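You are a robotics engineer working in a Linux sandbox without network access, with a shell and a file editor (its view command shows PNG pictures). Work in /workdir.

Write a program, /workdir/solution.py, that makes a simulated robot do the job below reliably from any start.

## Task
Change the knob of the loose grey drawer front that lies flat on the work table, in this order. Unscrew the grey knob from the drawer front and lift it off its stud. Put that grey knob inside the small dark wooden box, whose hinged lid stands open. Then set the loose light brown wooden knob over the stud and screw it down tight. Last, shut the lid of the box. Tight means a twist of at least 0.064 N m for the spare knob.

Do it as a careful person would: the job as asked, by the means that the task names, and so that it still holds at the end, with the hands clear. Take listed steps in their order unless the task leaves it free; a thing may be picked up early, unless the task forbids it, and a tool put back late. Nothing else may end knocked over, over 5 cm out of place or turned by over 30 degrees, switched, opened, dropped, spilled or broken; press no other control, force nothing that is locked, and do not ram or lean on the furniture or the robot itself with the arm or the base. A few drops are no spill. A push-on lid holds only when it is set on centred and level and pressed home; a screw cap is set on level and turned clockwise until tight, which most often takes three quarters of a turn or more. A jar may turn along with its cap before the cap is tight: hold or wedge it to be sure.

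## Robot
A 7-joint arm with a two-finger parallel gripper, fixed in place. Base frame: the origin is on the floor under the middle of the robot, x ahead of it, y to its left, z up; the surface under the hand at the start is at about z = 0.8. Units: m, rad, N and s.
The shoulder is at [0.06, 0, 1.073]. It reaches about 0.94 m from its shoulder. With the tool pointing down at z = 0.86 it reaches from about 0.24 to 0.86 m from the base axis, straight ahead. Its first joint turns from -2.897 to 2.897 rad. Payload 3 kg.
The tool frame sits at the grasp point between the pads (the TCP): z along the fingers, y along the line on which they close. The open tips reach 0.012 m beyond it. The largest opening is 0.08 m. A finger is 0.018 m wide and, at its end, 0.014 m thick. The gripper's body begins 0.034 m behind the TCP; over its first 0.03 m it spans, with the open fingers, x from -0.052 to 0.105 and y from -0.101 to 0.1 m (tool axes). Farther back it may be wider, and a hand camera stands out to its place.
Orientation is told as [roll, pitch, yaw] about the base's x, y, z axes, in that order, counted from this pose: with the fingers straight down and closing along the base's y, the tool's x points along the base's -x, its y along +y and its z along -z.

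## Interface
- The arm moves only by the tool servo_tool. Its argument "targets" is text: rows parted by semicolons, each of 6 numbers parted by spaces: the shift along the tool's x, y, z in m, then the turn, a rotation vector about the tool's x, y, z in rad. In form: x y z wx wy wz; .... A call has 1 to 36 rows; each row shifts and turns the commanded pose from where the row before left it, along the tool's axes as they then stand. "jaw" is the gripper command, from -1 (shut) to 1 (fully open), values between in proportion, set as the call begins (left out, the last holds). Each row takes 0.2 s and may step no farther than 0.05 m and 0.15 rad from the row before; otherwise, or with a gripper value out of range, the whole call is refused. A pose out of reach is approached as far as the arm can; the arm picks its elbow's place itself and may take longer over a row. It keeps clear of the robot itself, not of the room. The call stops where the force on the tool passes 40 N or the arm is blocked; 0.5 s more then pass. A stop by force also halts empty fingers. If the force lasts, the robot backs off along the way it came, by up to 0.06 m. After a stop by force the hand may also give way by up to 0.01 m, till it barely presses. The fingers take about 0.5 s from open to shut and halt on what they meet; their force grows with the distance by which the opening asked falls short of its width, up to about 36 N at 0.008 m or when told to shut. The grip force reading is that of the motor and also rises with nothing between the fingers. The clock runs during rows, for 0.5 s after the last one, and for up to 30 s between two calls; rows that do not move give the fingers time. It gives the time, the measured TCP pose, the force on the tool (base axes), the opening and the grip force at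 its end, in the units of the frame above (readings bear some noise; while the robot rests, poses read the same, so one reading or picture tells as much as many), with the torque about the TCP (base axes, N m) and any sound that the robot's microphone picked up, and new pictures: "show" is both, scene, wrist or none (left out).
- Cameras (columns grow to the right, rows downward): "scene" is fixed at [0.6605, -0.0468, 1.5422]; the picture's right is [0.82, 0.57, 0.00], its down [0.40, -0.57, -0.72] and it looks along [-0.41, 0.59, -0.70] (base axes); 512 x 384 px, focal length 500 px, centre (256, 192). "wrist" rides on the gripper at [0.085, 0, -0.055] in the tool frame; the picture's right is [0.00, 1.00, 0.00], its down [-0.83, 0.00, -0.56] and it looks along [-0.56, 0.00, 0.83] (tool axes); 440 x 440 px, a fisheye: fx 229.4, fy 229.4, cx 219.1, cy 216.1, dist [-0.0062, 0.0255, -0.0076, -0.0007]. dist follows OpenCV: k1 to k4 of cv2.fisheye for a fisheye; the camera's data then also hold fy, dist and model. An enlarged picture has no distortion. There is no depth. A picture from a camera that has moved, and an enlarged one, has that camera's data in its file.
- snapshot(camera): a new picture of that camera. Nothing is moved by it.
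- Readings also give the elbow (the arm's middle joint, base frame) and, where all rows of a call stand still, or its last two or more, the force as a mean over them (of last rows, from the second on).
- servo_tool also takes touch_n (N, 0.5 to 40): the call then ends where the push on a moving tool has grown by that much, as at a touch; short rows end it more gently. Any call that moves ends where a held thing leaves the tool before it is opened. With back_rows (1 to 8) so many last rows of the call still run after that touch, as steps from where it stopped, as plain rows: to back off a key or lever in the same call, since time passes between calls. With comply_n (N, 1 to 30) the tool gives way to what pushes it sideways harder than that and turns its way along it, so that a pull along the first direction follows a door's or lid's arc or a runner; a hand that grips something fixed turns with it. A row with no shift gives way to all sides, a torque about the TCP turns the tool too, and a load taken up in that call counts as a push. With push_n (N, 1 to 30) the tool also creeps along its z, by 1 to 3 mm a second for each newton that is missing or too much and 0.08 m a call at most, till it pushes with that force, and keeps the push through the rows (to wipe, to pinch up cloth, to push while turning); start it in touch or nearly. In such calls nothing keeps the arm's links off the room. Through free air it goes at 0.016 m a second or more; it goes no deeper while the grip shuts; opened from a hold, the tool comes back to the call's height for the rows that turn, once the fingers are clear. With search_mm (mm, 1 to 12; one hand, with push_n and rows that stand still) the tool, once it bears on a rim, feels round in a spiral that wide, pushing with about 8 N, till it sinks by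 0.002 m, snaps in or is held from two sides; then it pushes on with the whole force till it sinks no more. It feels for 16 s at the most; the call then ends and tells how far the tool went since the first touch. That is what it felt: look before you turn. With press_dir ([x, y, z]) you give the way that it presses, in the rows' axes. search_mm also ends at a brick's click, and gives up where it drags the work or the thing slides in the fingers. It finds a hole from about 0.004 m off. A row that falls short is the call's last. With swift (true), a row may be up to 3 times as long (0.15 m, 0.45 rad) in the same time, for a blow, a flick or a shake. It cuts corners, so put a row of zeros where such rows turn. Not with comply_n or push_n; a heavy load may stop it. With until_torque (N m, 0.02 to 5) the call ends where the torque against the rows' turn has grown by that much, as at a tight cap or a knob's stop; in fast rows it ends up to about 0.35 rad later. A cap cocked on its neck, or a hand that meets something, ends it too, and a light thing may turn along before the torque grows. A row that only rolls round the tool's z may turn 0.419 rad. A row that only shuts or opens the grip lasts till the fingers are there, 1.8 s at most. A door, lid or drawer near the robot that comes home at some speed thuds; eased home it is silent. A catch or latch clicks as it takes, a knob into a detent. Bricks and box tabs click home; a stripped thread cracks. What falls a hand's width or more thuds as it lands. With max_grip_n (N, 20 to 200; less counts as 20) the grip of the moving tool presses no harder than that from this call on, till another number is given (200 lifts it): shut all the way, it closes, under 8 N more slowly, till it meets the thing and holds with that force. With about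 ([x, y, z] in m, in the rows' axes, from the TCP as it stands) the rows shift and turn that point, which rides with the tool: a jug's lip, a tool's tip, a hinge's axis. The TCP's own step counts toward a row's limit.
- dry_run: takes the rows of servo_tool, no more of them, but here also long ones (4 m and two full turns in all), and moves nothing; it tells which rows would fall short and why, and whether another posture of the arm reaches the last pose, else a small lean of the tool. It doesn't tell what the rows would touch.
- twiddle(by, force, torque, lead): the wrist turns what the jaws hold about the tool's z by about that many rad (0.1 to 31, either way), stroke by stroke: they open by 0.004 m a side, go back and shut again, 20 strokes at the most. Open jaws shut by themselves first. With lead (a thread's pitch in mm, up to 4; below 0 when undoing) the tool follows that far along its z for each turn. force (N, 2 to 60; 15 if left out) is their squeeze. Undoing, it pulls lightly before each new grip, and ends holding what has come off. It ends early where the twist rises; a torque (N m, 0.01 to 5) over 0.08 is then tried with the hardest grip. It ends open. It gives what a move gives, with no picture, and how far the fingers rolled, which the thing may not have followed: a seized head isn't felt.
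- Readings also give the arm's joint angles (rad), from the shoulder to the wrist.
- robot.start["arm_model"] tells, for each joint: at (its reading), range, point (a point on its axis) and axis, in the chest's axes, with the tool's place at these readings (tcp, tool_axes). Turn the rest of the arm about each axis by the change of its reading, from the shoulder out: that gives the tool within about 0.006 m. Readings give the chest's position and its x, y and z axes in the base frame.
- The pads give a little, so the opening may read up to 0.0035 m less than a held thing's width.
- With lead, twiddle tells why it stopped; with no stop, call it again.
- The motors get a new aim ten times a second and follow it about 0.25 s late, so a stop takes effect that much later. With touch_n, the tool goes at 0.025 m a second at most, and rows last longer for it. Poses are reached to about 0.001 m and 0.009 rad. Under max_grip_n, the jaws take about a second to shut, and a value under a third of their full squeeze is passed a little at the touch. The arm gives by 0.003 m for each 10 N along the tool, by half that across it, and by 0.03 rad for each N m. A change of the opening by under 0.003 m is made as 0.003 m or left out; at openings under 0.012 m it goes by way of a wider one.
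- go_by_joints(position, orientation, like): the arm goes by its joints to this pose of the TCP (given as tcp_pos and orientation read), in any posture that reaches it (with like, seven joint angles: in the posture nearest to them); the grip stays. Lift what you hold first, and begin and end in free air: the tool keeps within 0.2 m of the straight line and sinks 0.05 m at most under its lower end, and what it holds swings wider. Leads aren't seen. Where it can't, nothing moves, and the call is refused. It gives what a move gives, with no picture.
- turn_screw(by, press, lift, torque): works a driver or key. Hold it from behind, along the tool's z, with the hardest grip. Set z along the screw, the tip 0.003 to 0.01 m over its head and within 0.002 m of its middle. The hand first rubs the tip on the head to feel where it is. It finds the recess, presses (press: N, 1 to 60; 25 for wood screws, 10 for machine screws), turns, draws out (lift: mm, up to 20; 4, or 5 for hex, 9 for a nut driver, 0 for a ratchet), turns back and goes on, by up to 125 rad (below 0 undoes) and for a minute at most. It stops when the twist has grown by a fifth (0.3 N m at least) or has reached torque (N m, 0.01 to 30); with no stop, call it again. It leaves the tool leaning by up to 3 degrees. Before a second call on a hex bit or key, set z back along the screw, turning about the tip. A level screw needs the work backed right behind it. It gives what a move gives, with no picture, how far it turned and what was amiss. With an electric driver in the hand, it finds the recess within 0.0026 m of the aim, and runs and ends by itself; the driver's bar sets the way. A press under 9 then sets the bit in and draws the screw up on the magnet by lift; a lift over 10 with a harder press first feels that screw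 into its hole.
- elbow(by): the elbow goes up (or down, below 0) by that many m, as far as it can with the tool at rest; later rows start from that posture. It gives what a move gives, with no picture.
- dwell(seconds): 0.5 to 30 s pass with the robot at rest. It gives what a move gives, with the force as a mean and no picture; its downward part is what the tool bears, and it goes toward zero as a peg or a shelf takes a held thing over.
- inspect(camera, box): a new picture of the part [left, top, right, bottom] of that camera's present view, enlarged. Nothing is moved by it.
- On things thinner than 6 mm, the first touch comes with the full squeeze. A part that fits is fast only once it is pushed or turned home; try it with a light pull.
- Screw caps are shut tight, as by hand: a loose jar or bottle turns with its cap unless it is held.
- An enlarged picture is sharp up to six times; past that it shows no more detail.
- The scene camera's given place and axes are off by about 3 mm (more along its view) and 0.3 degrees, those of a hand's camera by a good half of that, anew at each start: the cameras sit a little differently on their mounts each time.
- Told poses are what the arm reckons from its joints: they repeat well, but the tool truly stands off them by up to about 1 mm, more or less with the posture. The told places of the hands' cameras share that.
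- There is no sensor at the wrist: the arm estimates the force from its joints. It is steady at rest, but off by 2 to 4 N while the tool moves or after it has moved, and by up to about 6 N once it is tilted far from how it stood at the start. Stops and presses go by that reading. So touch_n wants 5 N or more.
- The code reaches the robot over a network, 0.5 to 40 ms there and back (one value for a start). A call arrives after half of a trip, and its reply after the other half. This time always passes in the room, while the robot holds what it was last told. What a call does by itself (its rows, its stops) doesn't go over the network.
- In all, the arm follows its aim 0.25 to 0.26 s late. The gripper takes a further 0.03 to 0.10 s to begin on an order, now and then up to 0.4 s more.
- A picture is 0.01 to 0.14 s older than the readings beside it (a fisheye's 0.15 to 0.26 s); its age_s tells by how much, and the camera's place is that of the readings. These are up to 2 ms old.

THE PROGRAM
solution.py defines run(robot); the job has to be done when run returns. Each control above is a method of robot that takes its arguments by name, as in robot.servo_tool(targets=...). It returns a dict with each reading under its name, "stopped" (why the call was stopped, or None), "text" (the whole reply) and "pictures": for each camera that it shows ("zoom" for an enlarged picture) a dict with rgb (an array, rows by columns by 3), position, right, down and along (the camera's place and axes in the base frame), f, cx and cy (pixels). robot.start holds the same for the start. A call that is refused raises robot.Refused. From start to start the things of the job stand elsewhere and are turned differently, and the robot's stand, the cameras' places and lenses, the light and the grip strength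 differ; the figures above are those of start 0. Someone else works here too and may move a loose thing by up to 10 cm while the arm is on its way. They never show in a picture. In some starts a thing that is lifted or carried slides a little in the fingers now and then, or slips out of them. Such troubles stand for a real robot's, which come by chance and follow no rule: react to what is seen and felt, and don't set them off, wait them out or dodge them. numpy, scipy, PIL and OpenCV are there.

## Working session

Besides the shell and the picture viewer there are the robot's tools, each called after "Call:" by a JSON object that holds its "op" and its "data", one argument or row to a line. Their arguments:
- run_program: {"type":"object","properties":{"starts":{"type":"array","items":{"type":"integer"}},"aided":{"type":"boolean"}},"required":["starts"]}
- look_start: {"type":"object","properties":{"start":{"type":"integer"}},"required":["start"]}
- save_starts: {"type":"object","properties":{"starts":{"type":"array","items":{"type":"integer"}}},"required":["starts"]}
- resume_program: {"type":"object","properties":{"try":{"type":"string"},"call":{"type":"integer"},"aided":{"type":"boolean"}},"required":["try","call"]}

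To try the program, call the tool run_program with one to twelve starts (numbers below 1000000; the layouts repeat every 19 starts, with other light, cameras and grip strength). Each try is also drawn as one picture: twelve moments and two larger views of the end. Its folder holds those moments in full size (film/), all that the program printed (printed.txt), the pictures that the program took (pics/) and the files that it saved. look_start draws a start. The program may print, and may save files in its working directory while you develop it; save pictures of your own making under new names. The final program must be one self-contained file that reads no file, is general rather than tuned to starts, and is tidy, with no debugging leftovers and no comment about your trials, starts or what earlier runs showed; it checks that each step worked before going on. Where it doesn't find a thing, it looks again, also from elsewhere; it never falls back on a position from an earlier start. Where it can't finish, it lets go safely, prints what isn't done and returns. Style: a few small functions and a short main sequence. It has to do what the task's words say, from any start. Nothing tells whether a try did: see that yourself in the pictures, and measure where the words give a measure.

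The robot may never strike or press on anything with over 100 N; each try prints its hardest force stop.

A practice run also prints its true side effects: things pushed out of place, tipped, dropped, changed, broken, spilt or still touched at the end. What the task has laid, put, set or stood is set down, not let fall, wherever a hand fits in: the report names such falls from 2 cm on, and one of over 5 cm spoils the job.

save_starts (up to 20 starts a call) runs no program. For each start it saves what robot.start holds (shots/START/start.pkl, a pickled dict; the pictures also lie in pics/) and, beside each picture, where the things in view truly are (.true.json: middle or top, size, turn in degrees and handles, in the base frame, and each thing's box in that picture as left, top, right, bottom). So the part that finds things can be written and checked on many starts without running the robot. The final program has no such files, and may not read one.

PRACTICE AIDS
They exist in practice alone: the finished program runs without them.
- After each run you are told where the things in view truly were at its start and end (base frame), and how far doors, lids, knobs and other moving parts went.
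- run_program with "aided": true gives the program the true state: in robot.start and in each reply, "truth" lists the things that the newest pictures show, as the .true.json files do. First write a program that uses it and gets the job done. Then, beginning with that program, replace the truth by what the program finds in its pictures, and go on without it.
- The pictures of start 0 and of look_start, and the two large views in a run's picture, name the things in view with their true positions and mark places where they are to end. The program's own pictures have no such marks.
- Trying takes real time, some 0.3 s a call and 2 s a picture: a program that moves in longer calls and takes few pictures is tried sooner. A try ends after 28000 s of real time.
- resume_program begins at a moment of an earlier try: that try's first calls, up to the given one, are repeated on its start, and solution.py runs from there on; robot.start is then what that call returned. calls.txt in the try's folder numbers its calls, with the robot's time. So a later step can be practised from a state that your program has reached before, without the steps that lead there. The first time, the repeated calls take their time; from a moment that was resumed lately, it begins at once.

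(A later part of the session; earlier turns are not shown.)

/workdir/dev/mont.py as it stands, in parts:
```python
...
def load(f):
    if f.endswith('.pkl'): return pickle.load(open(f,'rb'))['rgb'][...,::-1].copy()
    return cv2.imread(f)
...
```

```bash
cd /workdir && ls && ls dev runs shots && cat dev/hand.py && cat dev/q1.py
```

```text
dev
pics
runs
shots
solution.py
start0
summ.py
dev:
base.py
col.py
e1.py
e2.py
e3.py
e4.py
e5.py
e6.py
e7.py
e8.py
hand.py
hm.py
meas.py
mont.py
q1.py
reach.py
short.py

runs:
002_start0
003_start0
004_start0
005_start0
006_start0
007_start0
008_start0
009_start0
010_start1
010_start18
010_start5
010_start6

shots:
0
1
10
11
12
13
14
15
16
17
18
2
3
4
5
6
7
8
9
import cv2
import numpy as np
import pickle
from scipy.spatial.transform import Rotation

UP = np.array([0.0, 0.0, 1.0])
DOWN = np.diag([-1.0, 1.0, -1.0])
STILL = np.zeros(6)
SHOULDER = np.array([0.06, 0.0, 1.073])

def heading(a): return np.array([np.cos(a), np.sin(a), 0.0])
def bearing(p): return np.arctan2(p[1] - SHOULDER[1], p[0] - SHOULDER[0])
def wrap(a, about=0.0): return (a - about + np.pi) % (2 * np.pi) - np.pi + about
def attitude(yaw, lean=0.0): return Rotation.from_euler('yz', [-lean, yaw]).as_matrix() @ DOWN
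def project(pic,P):
    d=(np.asarray(P,float)-pic['position'])@np.array([pic['right'],pic['down'],pic['along']]).T
    if pic.get('model')=='fisheye':
        r=np.hypot(d[...,0],d[...,1])+1e-12; t=np.arctan2(r,d[...,2]); k=pic['dist']
        s=t*(1+k[0]*t**2+k[1]*t**4+k[2]*t**6+k[3]*t**8)/r
    else: s=1/d[...,2]
    return np.stack([pic['cx']+pic['f']*s*d[...,0],pic['cy']+pic.get('fy',pic['f'])*s*d[...,1]],-1)
def brief(r):
    return ' | '.join(l for l in r['text'].split('\n') if not l.startswith(('chest','truth')))
class Hand:
    def __init__(self, robot):
        self.robot, self.state = robot, robot.start
        self.yaw, self.lean = robot.start['orientation'][2], 0.0
        self.T={}; self.n=0; self.note(robot.start)
    @property
    def place(self): return np.array(self.state['tcp_pos'])
    @property
    def axes(self): return Rotation.from_euler('xyz', self.state['orientation']).as_matrix() @ DOWN
    def run(self, rows, **options):
        for i in range(0, len(rows), 36):
            text = ';'.join(' '.join(f'{v:.4f}' for v in row) for row in rows[i:i + 36])
            self.state = self.robot.servo_tool(targets=text, **options)
            print('sv',options,brief(self.state))
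            if self.state['stopped']: return False
        return True
    def follow(self, poses, settle=0, **options):
        p, R, rows = self.place, self.axes, []
        for q, Q in poses:
            row = np.r_[R.T @ (q - p), Rotation.from_matrix(R.T @ Q).as_rotvec()].round(4)
            rows.append(row)
            p, R = p + R @ row[:3], R @ Rotation.from_rotvec(row[3:]).as_matrix()
        return self.run(rows + [STILL] * settle, **options)
    def move(self, to, yaw=None, lean=None, step=0.04, **options):
        a = np.r_[self.place, self.yaw, self.lean]
        b = np.r_[to, self.yaw if yaw is None else yaw, self.lean if lean is None else lean]
        n = int(max(np.linalg.norm((b - a)[:3]) / step, np.linalg.norm((b - a)[3:]) / 0.125)) + 1
        self.yaw, self.lean = b[3:]
        return self.follow([(w[:3], attitude(*w[3:])) for w in np.linspace(a, b, n + 1)[1:]], **options)
    def note(self,r):
        for t in r.get('truth',[]):
            o=self.T.get(t['name'])
            if o and t['name']not in('wood chip','lid') and (np.linalg.norm(np.subtract(o['centre'],t['centre']))>0.004 or abs(o.get('tilt',0)-t.get('tilt',0))>2):
                print('   MOVED',t['name'],o['centre'],o.get('yaw'),'->',t['centre'],t.get('yaw'),t.get('tilt'),t.get('now'))
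            self.T[t['name']]=t
    def keep(self,name,r,pic):
        self.note(r); self.n+=1
        pickle.dump(dict(pic,truth=dict(self.T),tcp=self.place,axes=self.axes,width=self.state['gripper_width']),open(name+'.pkl','wb'))
        print('   pic',name)
        return pic
    def look(self,name,camera='wrist'):
        r=self.robot.snapshot(camera=camera); pic=r['pictures'][camera]
        if camera=='wrist': self.last=pic
        return self.keep(name,r,pic)
    def zoom(self,name,P,radius):
        pic=self.last; u,v=project(pic,P); half=pic['f']*radius/np.linalg.norm(P-pic['position'])
        r=self.robot.inspect(camera='wrist',box=[int(x) for x in np.clip([u-half,v-half,u+half,v+half],0,440)])
        return self.keep(name,r,r['pictures']['zoom'])
    def true(self,name): return np.array(self.T[name]['centre'])
def lean_for(p):
    r=np.linalg.norm((p-SHOULDER)[:2])
    for l in np.arange(0,0.8,0.02):
        if np.hypot(r-.207*np.sin(l)-.088*np.cos(l),p[2]+.207*np.cos(l)-.088*np.sin(l)-SHOULDER[2])<0.705: return l
    return l
def run(robot):
    h=Hand(robot)
    h.look('s0','scene')
    K=h.true('wooden knob'); az=bearing(K)
    h.move(SHOULDER*[1,1,0]+0.5*heading(az-0.15)+[0,0,1.15],az-0.15,settle=1)
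    h.look('w0'); h.look('s1','scene')
    K=h.true('wooden knob')
    h.move(K+[0,0,.11],az,settle=2,jaw=0.6); h.look('g1'); K=h.true('wooden knob'); h.zoom('g1z',K,.04)
    h.move(K+[0,0,.035],az,settle=2,step=.02); h.look('g2'); K=h.true('wooden knob'); h.zoom('g2z',K,.035)
    h.move([K[0],K[1],1.05])
    def boxpose():
        B=h.true('keepsake box'); H=np.array(h.T['keepsake box lid']['pivot']); B[2]=0.8
        n=(B-H)*[1,1,0]; y=np.radians(h.T['keepsake box']['yaw'])+np.pi/2
        if heading(y)@n<0: y+=np.pi
        return B,heading(y),wrap(y+np.pi,bearing(B)+0.87)
    for i in range(2):
        B,n,psi=boxpose()
        h.move(B+0.015*n+[0,0,.25],psi,settle=2,jaw=0.1); h.look('b1')
        if np.linalg.norm(boxpose()[0]-B)<0.004: break
    h.move(B+0.015*n+[0,0,.125],step=.02,settle=1); h.look('b2')
    if np.linalg.norm(boxpose()[0]-B)<0.004:
        h.move(B+0.015*n+[0,0,.06],step=.015)
        h.move(B+0.015*n+[0,0,.0435],step=.004,touch_n=7); h.look('b3s','scene')
    h.move([*h.place[:2],1.05],step=.03)
    S=h.true('spare knob') if 'spare knob' in h.T else K+Rotation.from_euler('z',np.radians(h.T['spare drawer front']['yaw']-135)).apply([.188,.039,-.028])
    az=bearing(S); l=lean_for(S+[0,0,.012]); print('lean',l)
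    h.move(S-0.1*heading(az)+[0,0,.233],az,l,settle=1,jaw=0.6); h.look('k0')
    for i in range(2):
        S=h.true('spare knob'); az=bearing(S); l=lean_for(S+[0,0,.012]); G=S+[0,0,.012]
        h.move(G-0.09*attitude(az,l)[:,2]-0.015*heading(az),az,l,step=.025,settle=2); h.look('k1')
        if np.linalg.norm(h.true('spare knob')-S)<0.004: break
    h.zoom('k1z',S,.04)
    h.move(G-0.03*attitude(az,l)[:,2],step=.015,settle=1); h.look('k2');h.zoom('k2z',S,.035)
    h.move(G,step=.005,touch_n=8); h.move(G); h.look('k3s','scene')
    h.run([STILL],jaw=-1,max_grip_n=30)
    h.move(G+[0,0,.065],step=.015); h.look('k4'); h.zoom('k4z',h.place-[0,0,.012],.035)
    K=h.true('wooden knob')
    h.move(K+[0,0,.06],step=.02,settle=1); h.look('k5'); h.zoom('k5z',h.place-[0,0,.012],.035)
    print('width',h.state['gripper_width'],'in hand',h.axes.T@(h.true('spare knob')-h.place),h.T['spare knob'])
    h.move(G+[0,0,.065],step=.02); h.look('k6')
    h.move(G,step=.005,touch_n=6); h.run([STILL],jaw=0.3)
    h.move(G-0.09*attitude(az,l)[:,2]); h.look('k7')
    h.move(S-0.1*heading(az)+[0,0,.233])
    for i in range(2):
        B,n,psi=boxpose(); H=B-0.051*n+[0,0,.075]
        def L(deg,u,v):
            t=np.radians(deg); return H+u*(np.cos(t)*n+np.sin(t)*UP)+v*(-np.sin(t)*n+np.cos(t)*UP)
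        h.move(L(100,.11,.0068)+[0,0,.065],psi,0,settle=2,jaw=0.3); h.look('l1')
        if np.linalg.norm(boxpose()[0]-B)<0.004: break
    h.zoom('l1z',L(100,.11,.0068),.035)
    P=lambda d: L(d,.112,.0068)+[0,0,.006]
    h.move(P(100),step=.012,settle=1); h.move(P(100))
    h.run([STILL],jaw=-1,max_grip_n=20)
    R=attitude(psi)
    h.follow([(P(d),R) for d in np.linspace(100,10,24)]); h.look('l2')
    print('lid',h.T['keepsake box lid']['now'])
    h.follow([(P(d),R) for d in np.linspace(10,-1,36)],touch_n=6); h.look('l3')
    print('lid',h.T['keepsake box lid']['now'])
    h.run([STILL],jaw=0.3)
    h.move(h.place+[0,0,.15]); h.look('l4'); h.look('l4s','scene')
```

```bash
cd /workdir && cat dev/mont.py dev/short.py dev/meas.py dev/col.py dev/hm.py; cat shots/0/pics/000_scene.true.json | head -c 3000
```

```text
import sys,pickle,cv2,numpy as np
def load(f):
    if f.endswith('.pkl'): return pickle.load(open(f,'rb'))['rgb'][...,::-1].copy()
    return cv2.imread(f)
def mont(ims,out,cols=3,size=440,gain=1.0,names=None):
    T=[]
    for i,im in enumerate(ims):
        if im.ndim==2: im=cv2.cvtColor(im,cv2.COLOR_GRAY2BGR)
        s=size/max(im.shape[:2]); im=cv2.resize(im,None,fx=s,fy=s,interpolation=cv2.INTER_CUBIC if s>1 else cv2.INTER_AREA)
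        t=np.zeros((size,size,3),np.uint8); t[:im.shape[0],:im.shape[1]]=np.clip(im[:size,:size]*gain,0,255)
        if names: cv2.putText(t,str(names[i]),(3,14),0,0.45,(0,255,255),1)
        T.append(t)
    while len(T)%cols: T.append(np.zeros_like(T[0]))
    cv2.imwrite(out,np.vstack([np.hstack(T[i:i+cols]) for i in range(0,len(T),cols)]))
if __name__=='__main__':
    out,cols,size,gain=sys.argv[1],int(sys.argv[2]),int(sys.argv[3]),float(sys.argv[4])
    fs=sys.argv[5:]
    mont([load(f) for f in fs],out,cols,size,gain,['/'.join(f.split('/')[1:]).replace('.pkl','') for f in fs])
import sys,re
for l in open(sys.argv[1]):
    l=l.rstrip()
    l=re.sub(r'\| joints allow[^|]*','',l)
    if len(sys.argv)<3: l=re.sub(r'\| joint angles[^|]*','',l)
    l=l.replace('contact_force','F').replace('mean force','mF').replace('gripper_width','w').replace('gripper_force','g').replace('orientation','o').replace('tcp_pos','p').replace('servo_tool','sv').replace('torque','tq').replace(', ',' ')
    if l.startswith('zoom'): continue
    print(l[:700])
import sys; sys.path.insert(0,'dev')
from base import *
def ray(pic,u,v):
    d=np.array([pic['right'],pic['down'],pic['along']]).T@[(u-pic['cx'])/pic['f'],(v-pic['cy'])/pic['f'],1]
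    return pic['position'],d/np.linalg.norm(d)
def tri(rs):
    A=sum(np.eye(3)-np.outer(d,d) for o,d in rs); b=sum((np.eye(3)-np.outer(d,d))@o for o,d in rs)
    return np.linalg.solve(A,b)
L=lambda f: pickle.load(open(f,'rb'))
if __name__=='__main__':
    a=L('runs/008_start0/b1z.pkl'); b=L('runs/008_start0/b2z.pkl')
    n=np.array([0.82,-0.574,0]); up=np.array([0,0,1.]); H=np.array([0.476,0.421,0.875]); t=np.radians(100); ax=np.cross(up,n)
    M=np.array([np.cos(t)*n+np.sin(t)*up,-np.sin(t)*n+np.cos(t)*up,ax])
    k=1.1
    for p,q in [((126,243),(102,520-400)),((310,243),(354,520-400)),((218,243),(228,120))]:
        P=tri([ray(a,p[0]*k,p[1]*k),ray(b,q[0]*k,q[1]*k)]); print(P,M@(P-H))
    for name,pic,px in [('tab root',a,(218,177)),('lid in edge',a,(218,157)),('lid out edge',a,(100,199))]:
        o,d=ray(pic,px[0]*k,px[1]*k)
        print(name,[np.round(M@(o+d*((v-M[1]@(o-H))/(M[1]@d))-H),4) for v in (0.001,0.004,0.013)])
import sys,json; sys.path.insert(0,'dev')
from hand import *
def feat(rgb):
    l=np.log(cv2.GaussianBlur(rgb.astype(np.float32),(0,0),1)+4)
    return np.dstack([l.mean(2),l[...,0]-l[...,2],l[...,0]+l[...,2]-2*l[...,1]])
def med(F,p,P):
    uv=project(p,P).round().astype(int); ok=(uv>=0).all(1)&(uv[:,0]<F.shape[1])&(uv[:,1]<F.shape[0])
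    return np.median(F[uv[ok,1],uv[ok,0]],0) if ok.sum()>len(P)/2 else np.full(3,np.nan)
rng=np.random.default_rng(0)
np.set_printoptions(precision=2,suppress=True,linewidth=200,sign=' ',floatmode='fixed')
for c in('scene','wrist'):
  for s in range(19):
    d=pickle.load(open(f'shots/{s}/start.pkl','rb'))
    T={t['name']:t for t in json.load(open(f'shots/{s}/pics/000_scene.true.json'))['things']}
    K=np.array(T['wooden knob']['centre']); y=np.radians(T['wooden knob']['yaw']-135)
    S=K+Rotation.from_euler('z',y).apply([0.188,0.039,0]); S[2]=0.826
    p=d['pictures'][c]; F=feat(p['rgb']); R=Rotation.from_euler('z',T['wooden knob']['yaw'],degrees=True)
    U=rng.uniform(-1,1,(400,3))
    tab=med(F,p,R.apply(U*[.2,.07,0]+[-.05,.17,0])+[K[0],K[1],.8])
    fr=med(F,p,R.apply(U*[.13,.065,0])+[K[0],K[1],.825])
    bx=med(F,p,U*[.04,.04,.03]+T['keepsake box']['centre'])
    sp=med(F,p,U*.007+S)
    print(c,s,tab,'front',fr-tab,'box',bx-tab,'spare',sp-tab)
import sys; sys.path.insert(0,'dev')
from hand import *
from mont import mont
import itertools
L=lambda f: pickle.load(open(f,'rb'))
ims=[]
for f in ['1/b3s','18/b3s','5/b3s','5/k3s','18/k3s','6/k3s','1/l4s','5/l4s']:
    p=L(f'runs/010_start{f}.pkl'); k=4
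    im=cv2.resize(p['rgb'][...,::-1],None,fx=k,fy=k,interpolation=cv2.INTER_CUBIC); im=(im*0.9).astype(np.uint8)
    def pr(P): return tuple(((project(p,p['tcp']+p['axes']@P)+0.0)*k).astype(int))
    for lo,hi,c in [((-.032,-.102,-.105),(.032,.102,-.034),(0,0,255)),((.065,-.02,-.085),(.105,.02,-.04),(0,255,0))]:
        C=np.array(list(itertools.product(*zip(lo,hi))))
        for i in range(8):
            for j in range(i):
                if (C[i]!=C[j]).sum()==1: cv2.line(im,pr(C[i]),pr(C[j]),c,1)
    for z in(-.11,-.15,-.2):
        cv2.polylines(im,[np.array([pr(np.array([.046*np.cos(a),.046*np.sin(a),z])) for a in np.linspace(0,6.28,20)])],1,(255,0,0),1)
    u,v=pr(np.array([0,0,-.1])); im=cv2.copyMakeBorder(im,400,400,400,400,0); ims.append(im[v+80:v+720,u+80:u+720])
mont(ims,'pics/m.png',4,380)
{"time_s": 0.0, "things": [{"name": "spare drawer front", "centre": [0.251, 0.583, 0.82], "size": [0.285, 0.151, 0.039], "yaw": 135.0, "tilt": 0, "foot_top_z": [0.8, 0.839], "box": [222, 143, 316, 252]}, {"name": "wooden knob", "centre": [0.251, 0.583, 0.845], "size": [0.036, 0.035, 0.035], "yaw": 135.0, "tilt": 0, "foot_top_z": [0.827, 0.862], "handles": [[0.251, 0.583, 0.853]], "box": [258, 169, 276, 190]}, {"name": "keepsake box", "centre": [0.518, 0.392, 0.837], "size": [0.15, 0.1, 0.075], "yaw": 55.0, "tilt": 0, "foot_top_z": [0.8, 0.875], "box": [283, 264, 399, 365]}, {"name": "keepsake box lid", "centre": [0.464, 0.43, 0.925], "handles": [[0.456, 0.435, 0.983]], "moves": "turns", "axis": [-0.58, -0.82, 0.0], "pivot": [0.476, 0.421, 0.875], "now": 100.0, "shut_open": [0.0, 100.0], "box": [279, 210, 370, 286]}, {"name": "linen spray bottle trigger", "centre": [0.495, 0.707, 0.98], "handles": [[0.49, 0.702, 0.975]], "moves": "turns", "axis": [0.71, -0.71, 0.0], "pivot":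 [0.498, 0.709, 1.003], "now": -0.0, "shut_open": [0.0, 20.0], "box": [411, 129, 425, 151]}]}
```

View /workdir/start0/pics/000_scene.png

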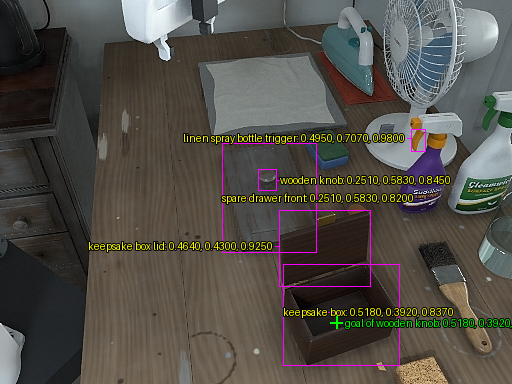

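```bash
cd /workdir && cat > dev/ms.py <<'E'
import sys,pickle; sys.path.insert(0,'dev')
from mont import mont
import cv2,numpy as np
cam=sys.argv[1]; ss=[int(x) for x in sys.argv[2:]]
ims=[pickle.load(open(f'shots/{s}/start.pkl','rb'))['pictures'][cam]['rgb'][...,::-1] for s in ss]
cols=3
T=[]
for s,im in zip(ss,ims):
    im=np.clip(im*1.3,0,255).astype(np.uint8).copy(); cv2.putText(im,str(s),(3,16),0,0.6,(0,255,255),2); T.append(im)
while len(T)%cols: T.append(np.zeros_like(T[0]))
cv2.imwrite('pics/m.png',np.vstack([np.hstack(T[i:i+cols]) for i in range(0,len(T),cols)]))
E
python3 dev/ms.py scene 1 2 3 4 5 6 7 8 9; cp pics/m.png pics/m1.png; python3 dev/ms.py scene 10 11 12 13 14 15 16 17 18; cp pics/m.png pics/m2.png
```

```text
(no output)
```

View /workdir/pics/m1.png

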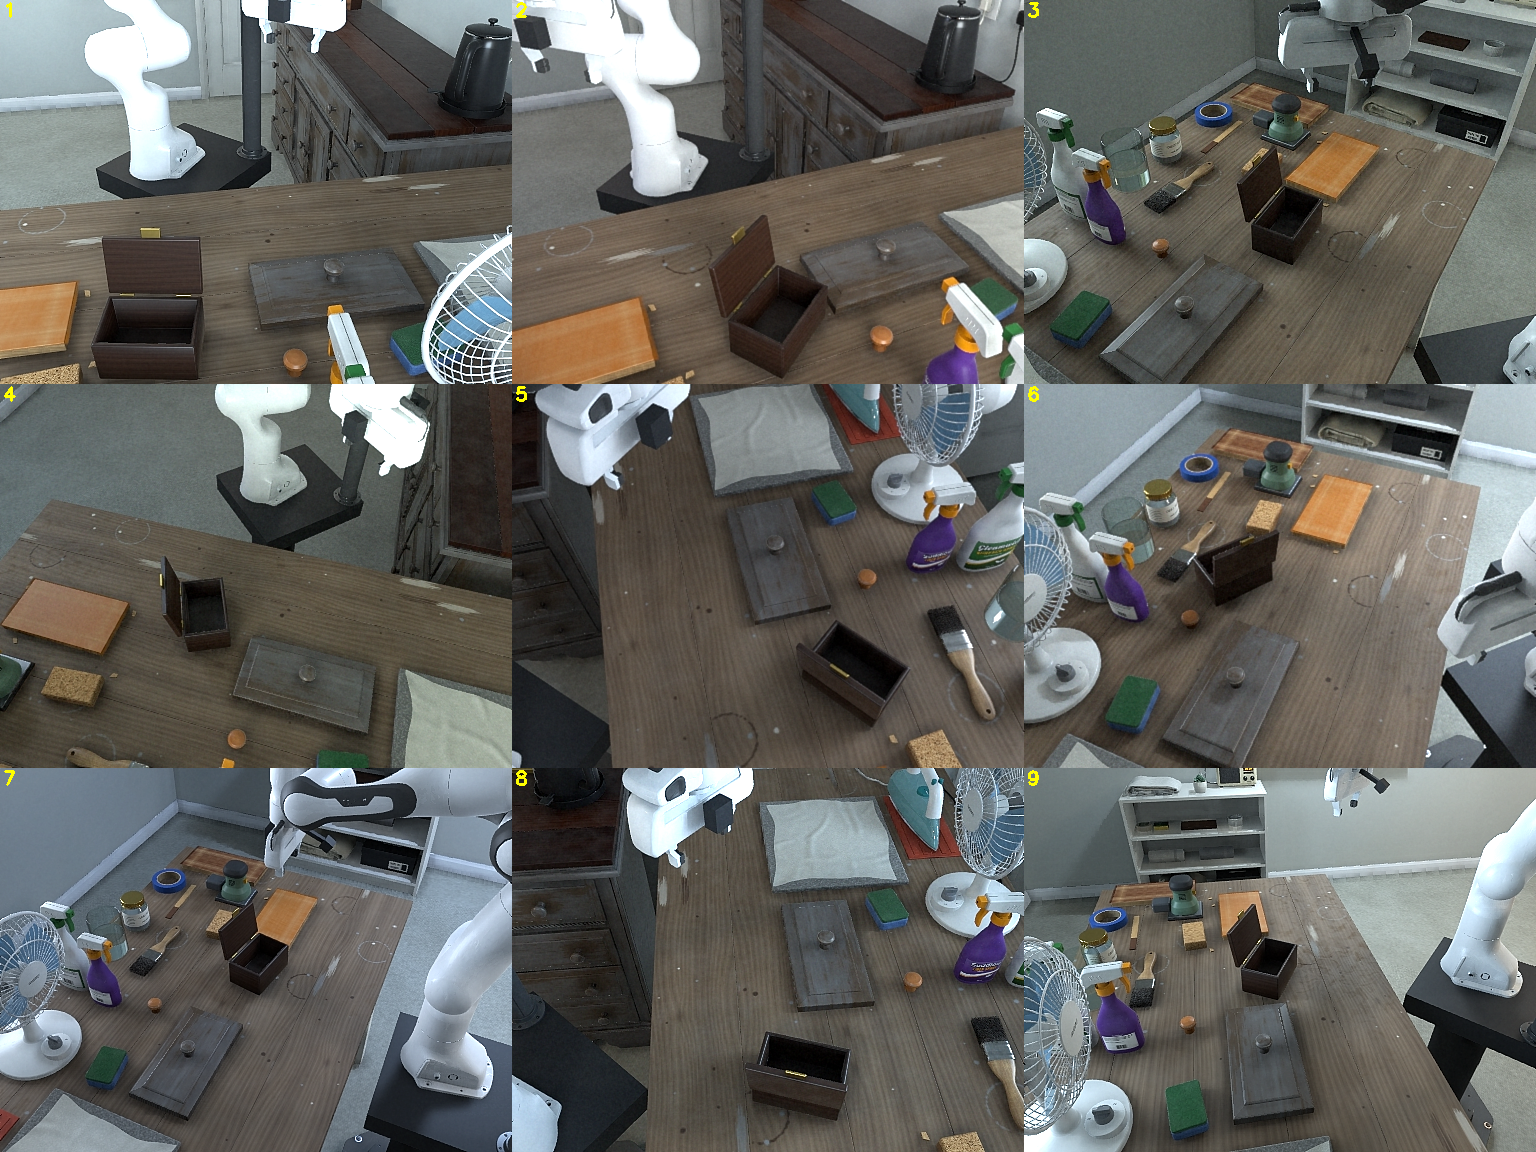

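View /workdir/pics/m2.png

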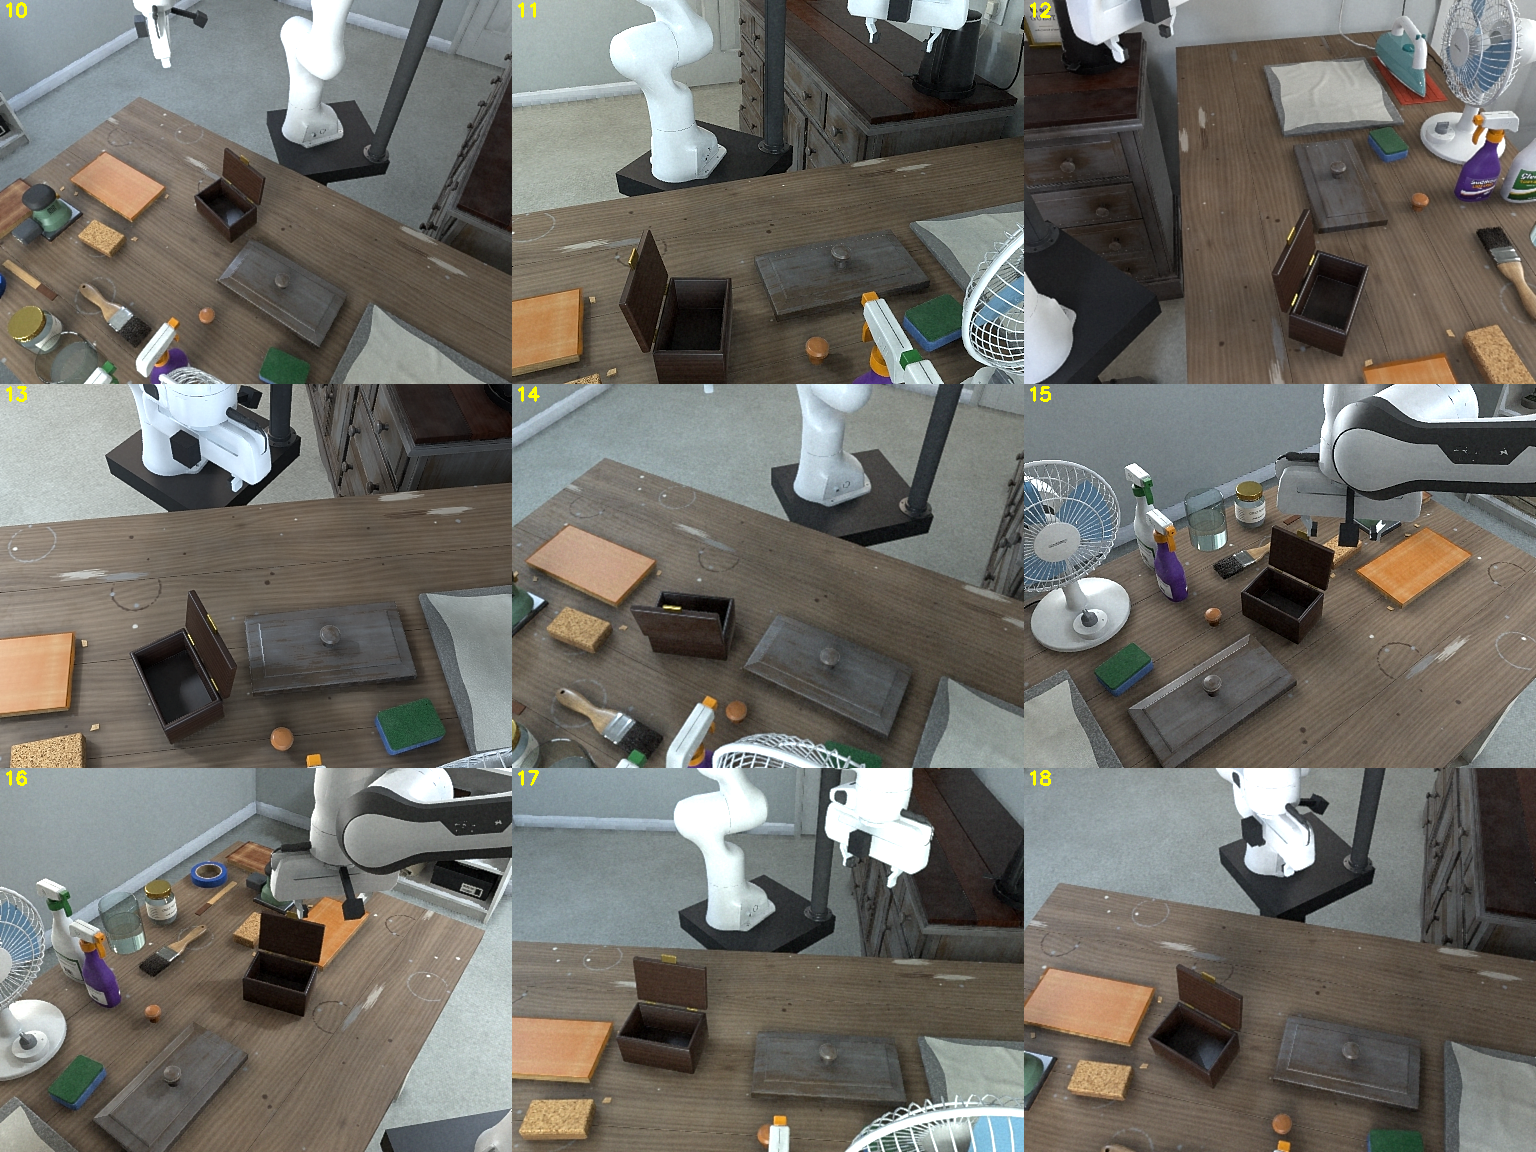

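```bash
cd /workdir && python3 dev/mont.py pics/m1.png 4 400 1.3 runs/010_start1/{w0,g1,g2,g2z,b1,b2,k0,k1,k2,k4z,l1,l1z}.pkl; python3 dev/mont.py pics/m2.png 4 400 1.3 runs/010_start18/{w0,g1,g1z,g2z,b1,b2,k0,k1z,k5,k5z,l1,l4}.pkl
```

```text
(no output)
```

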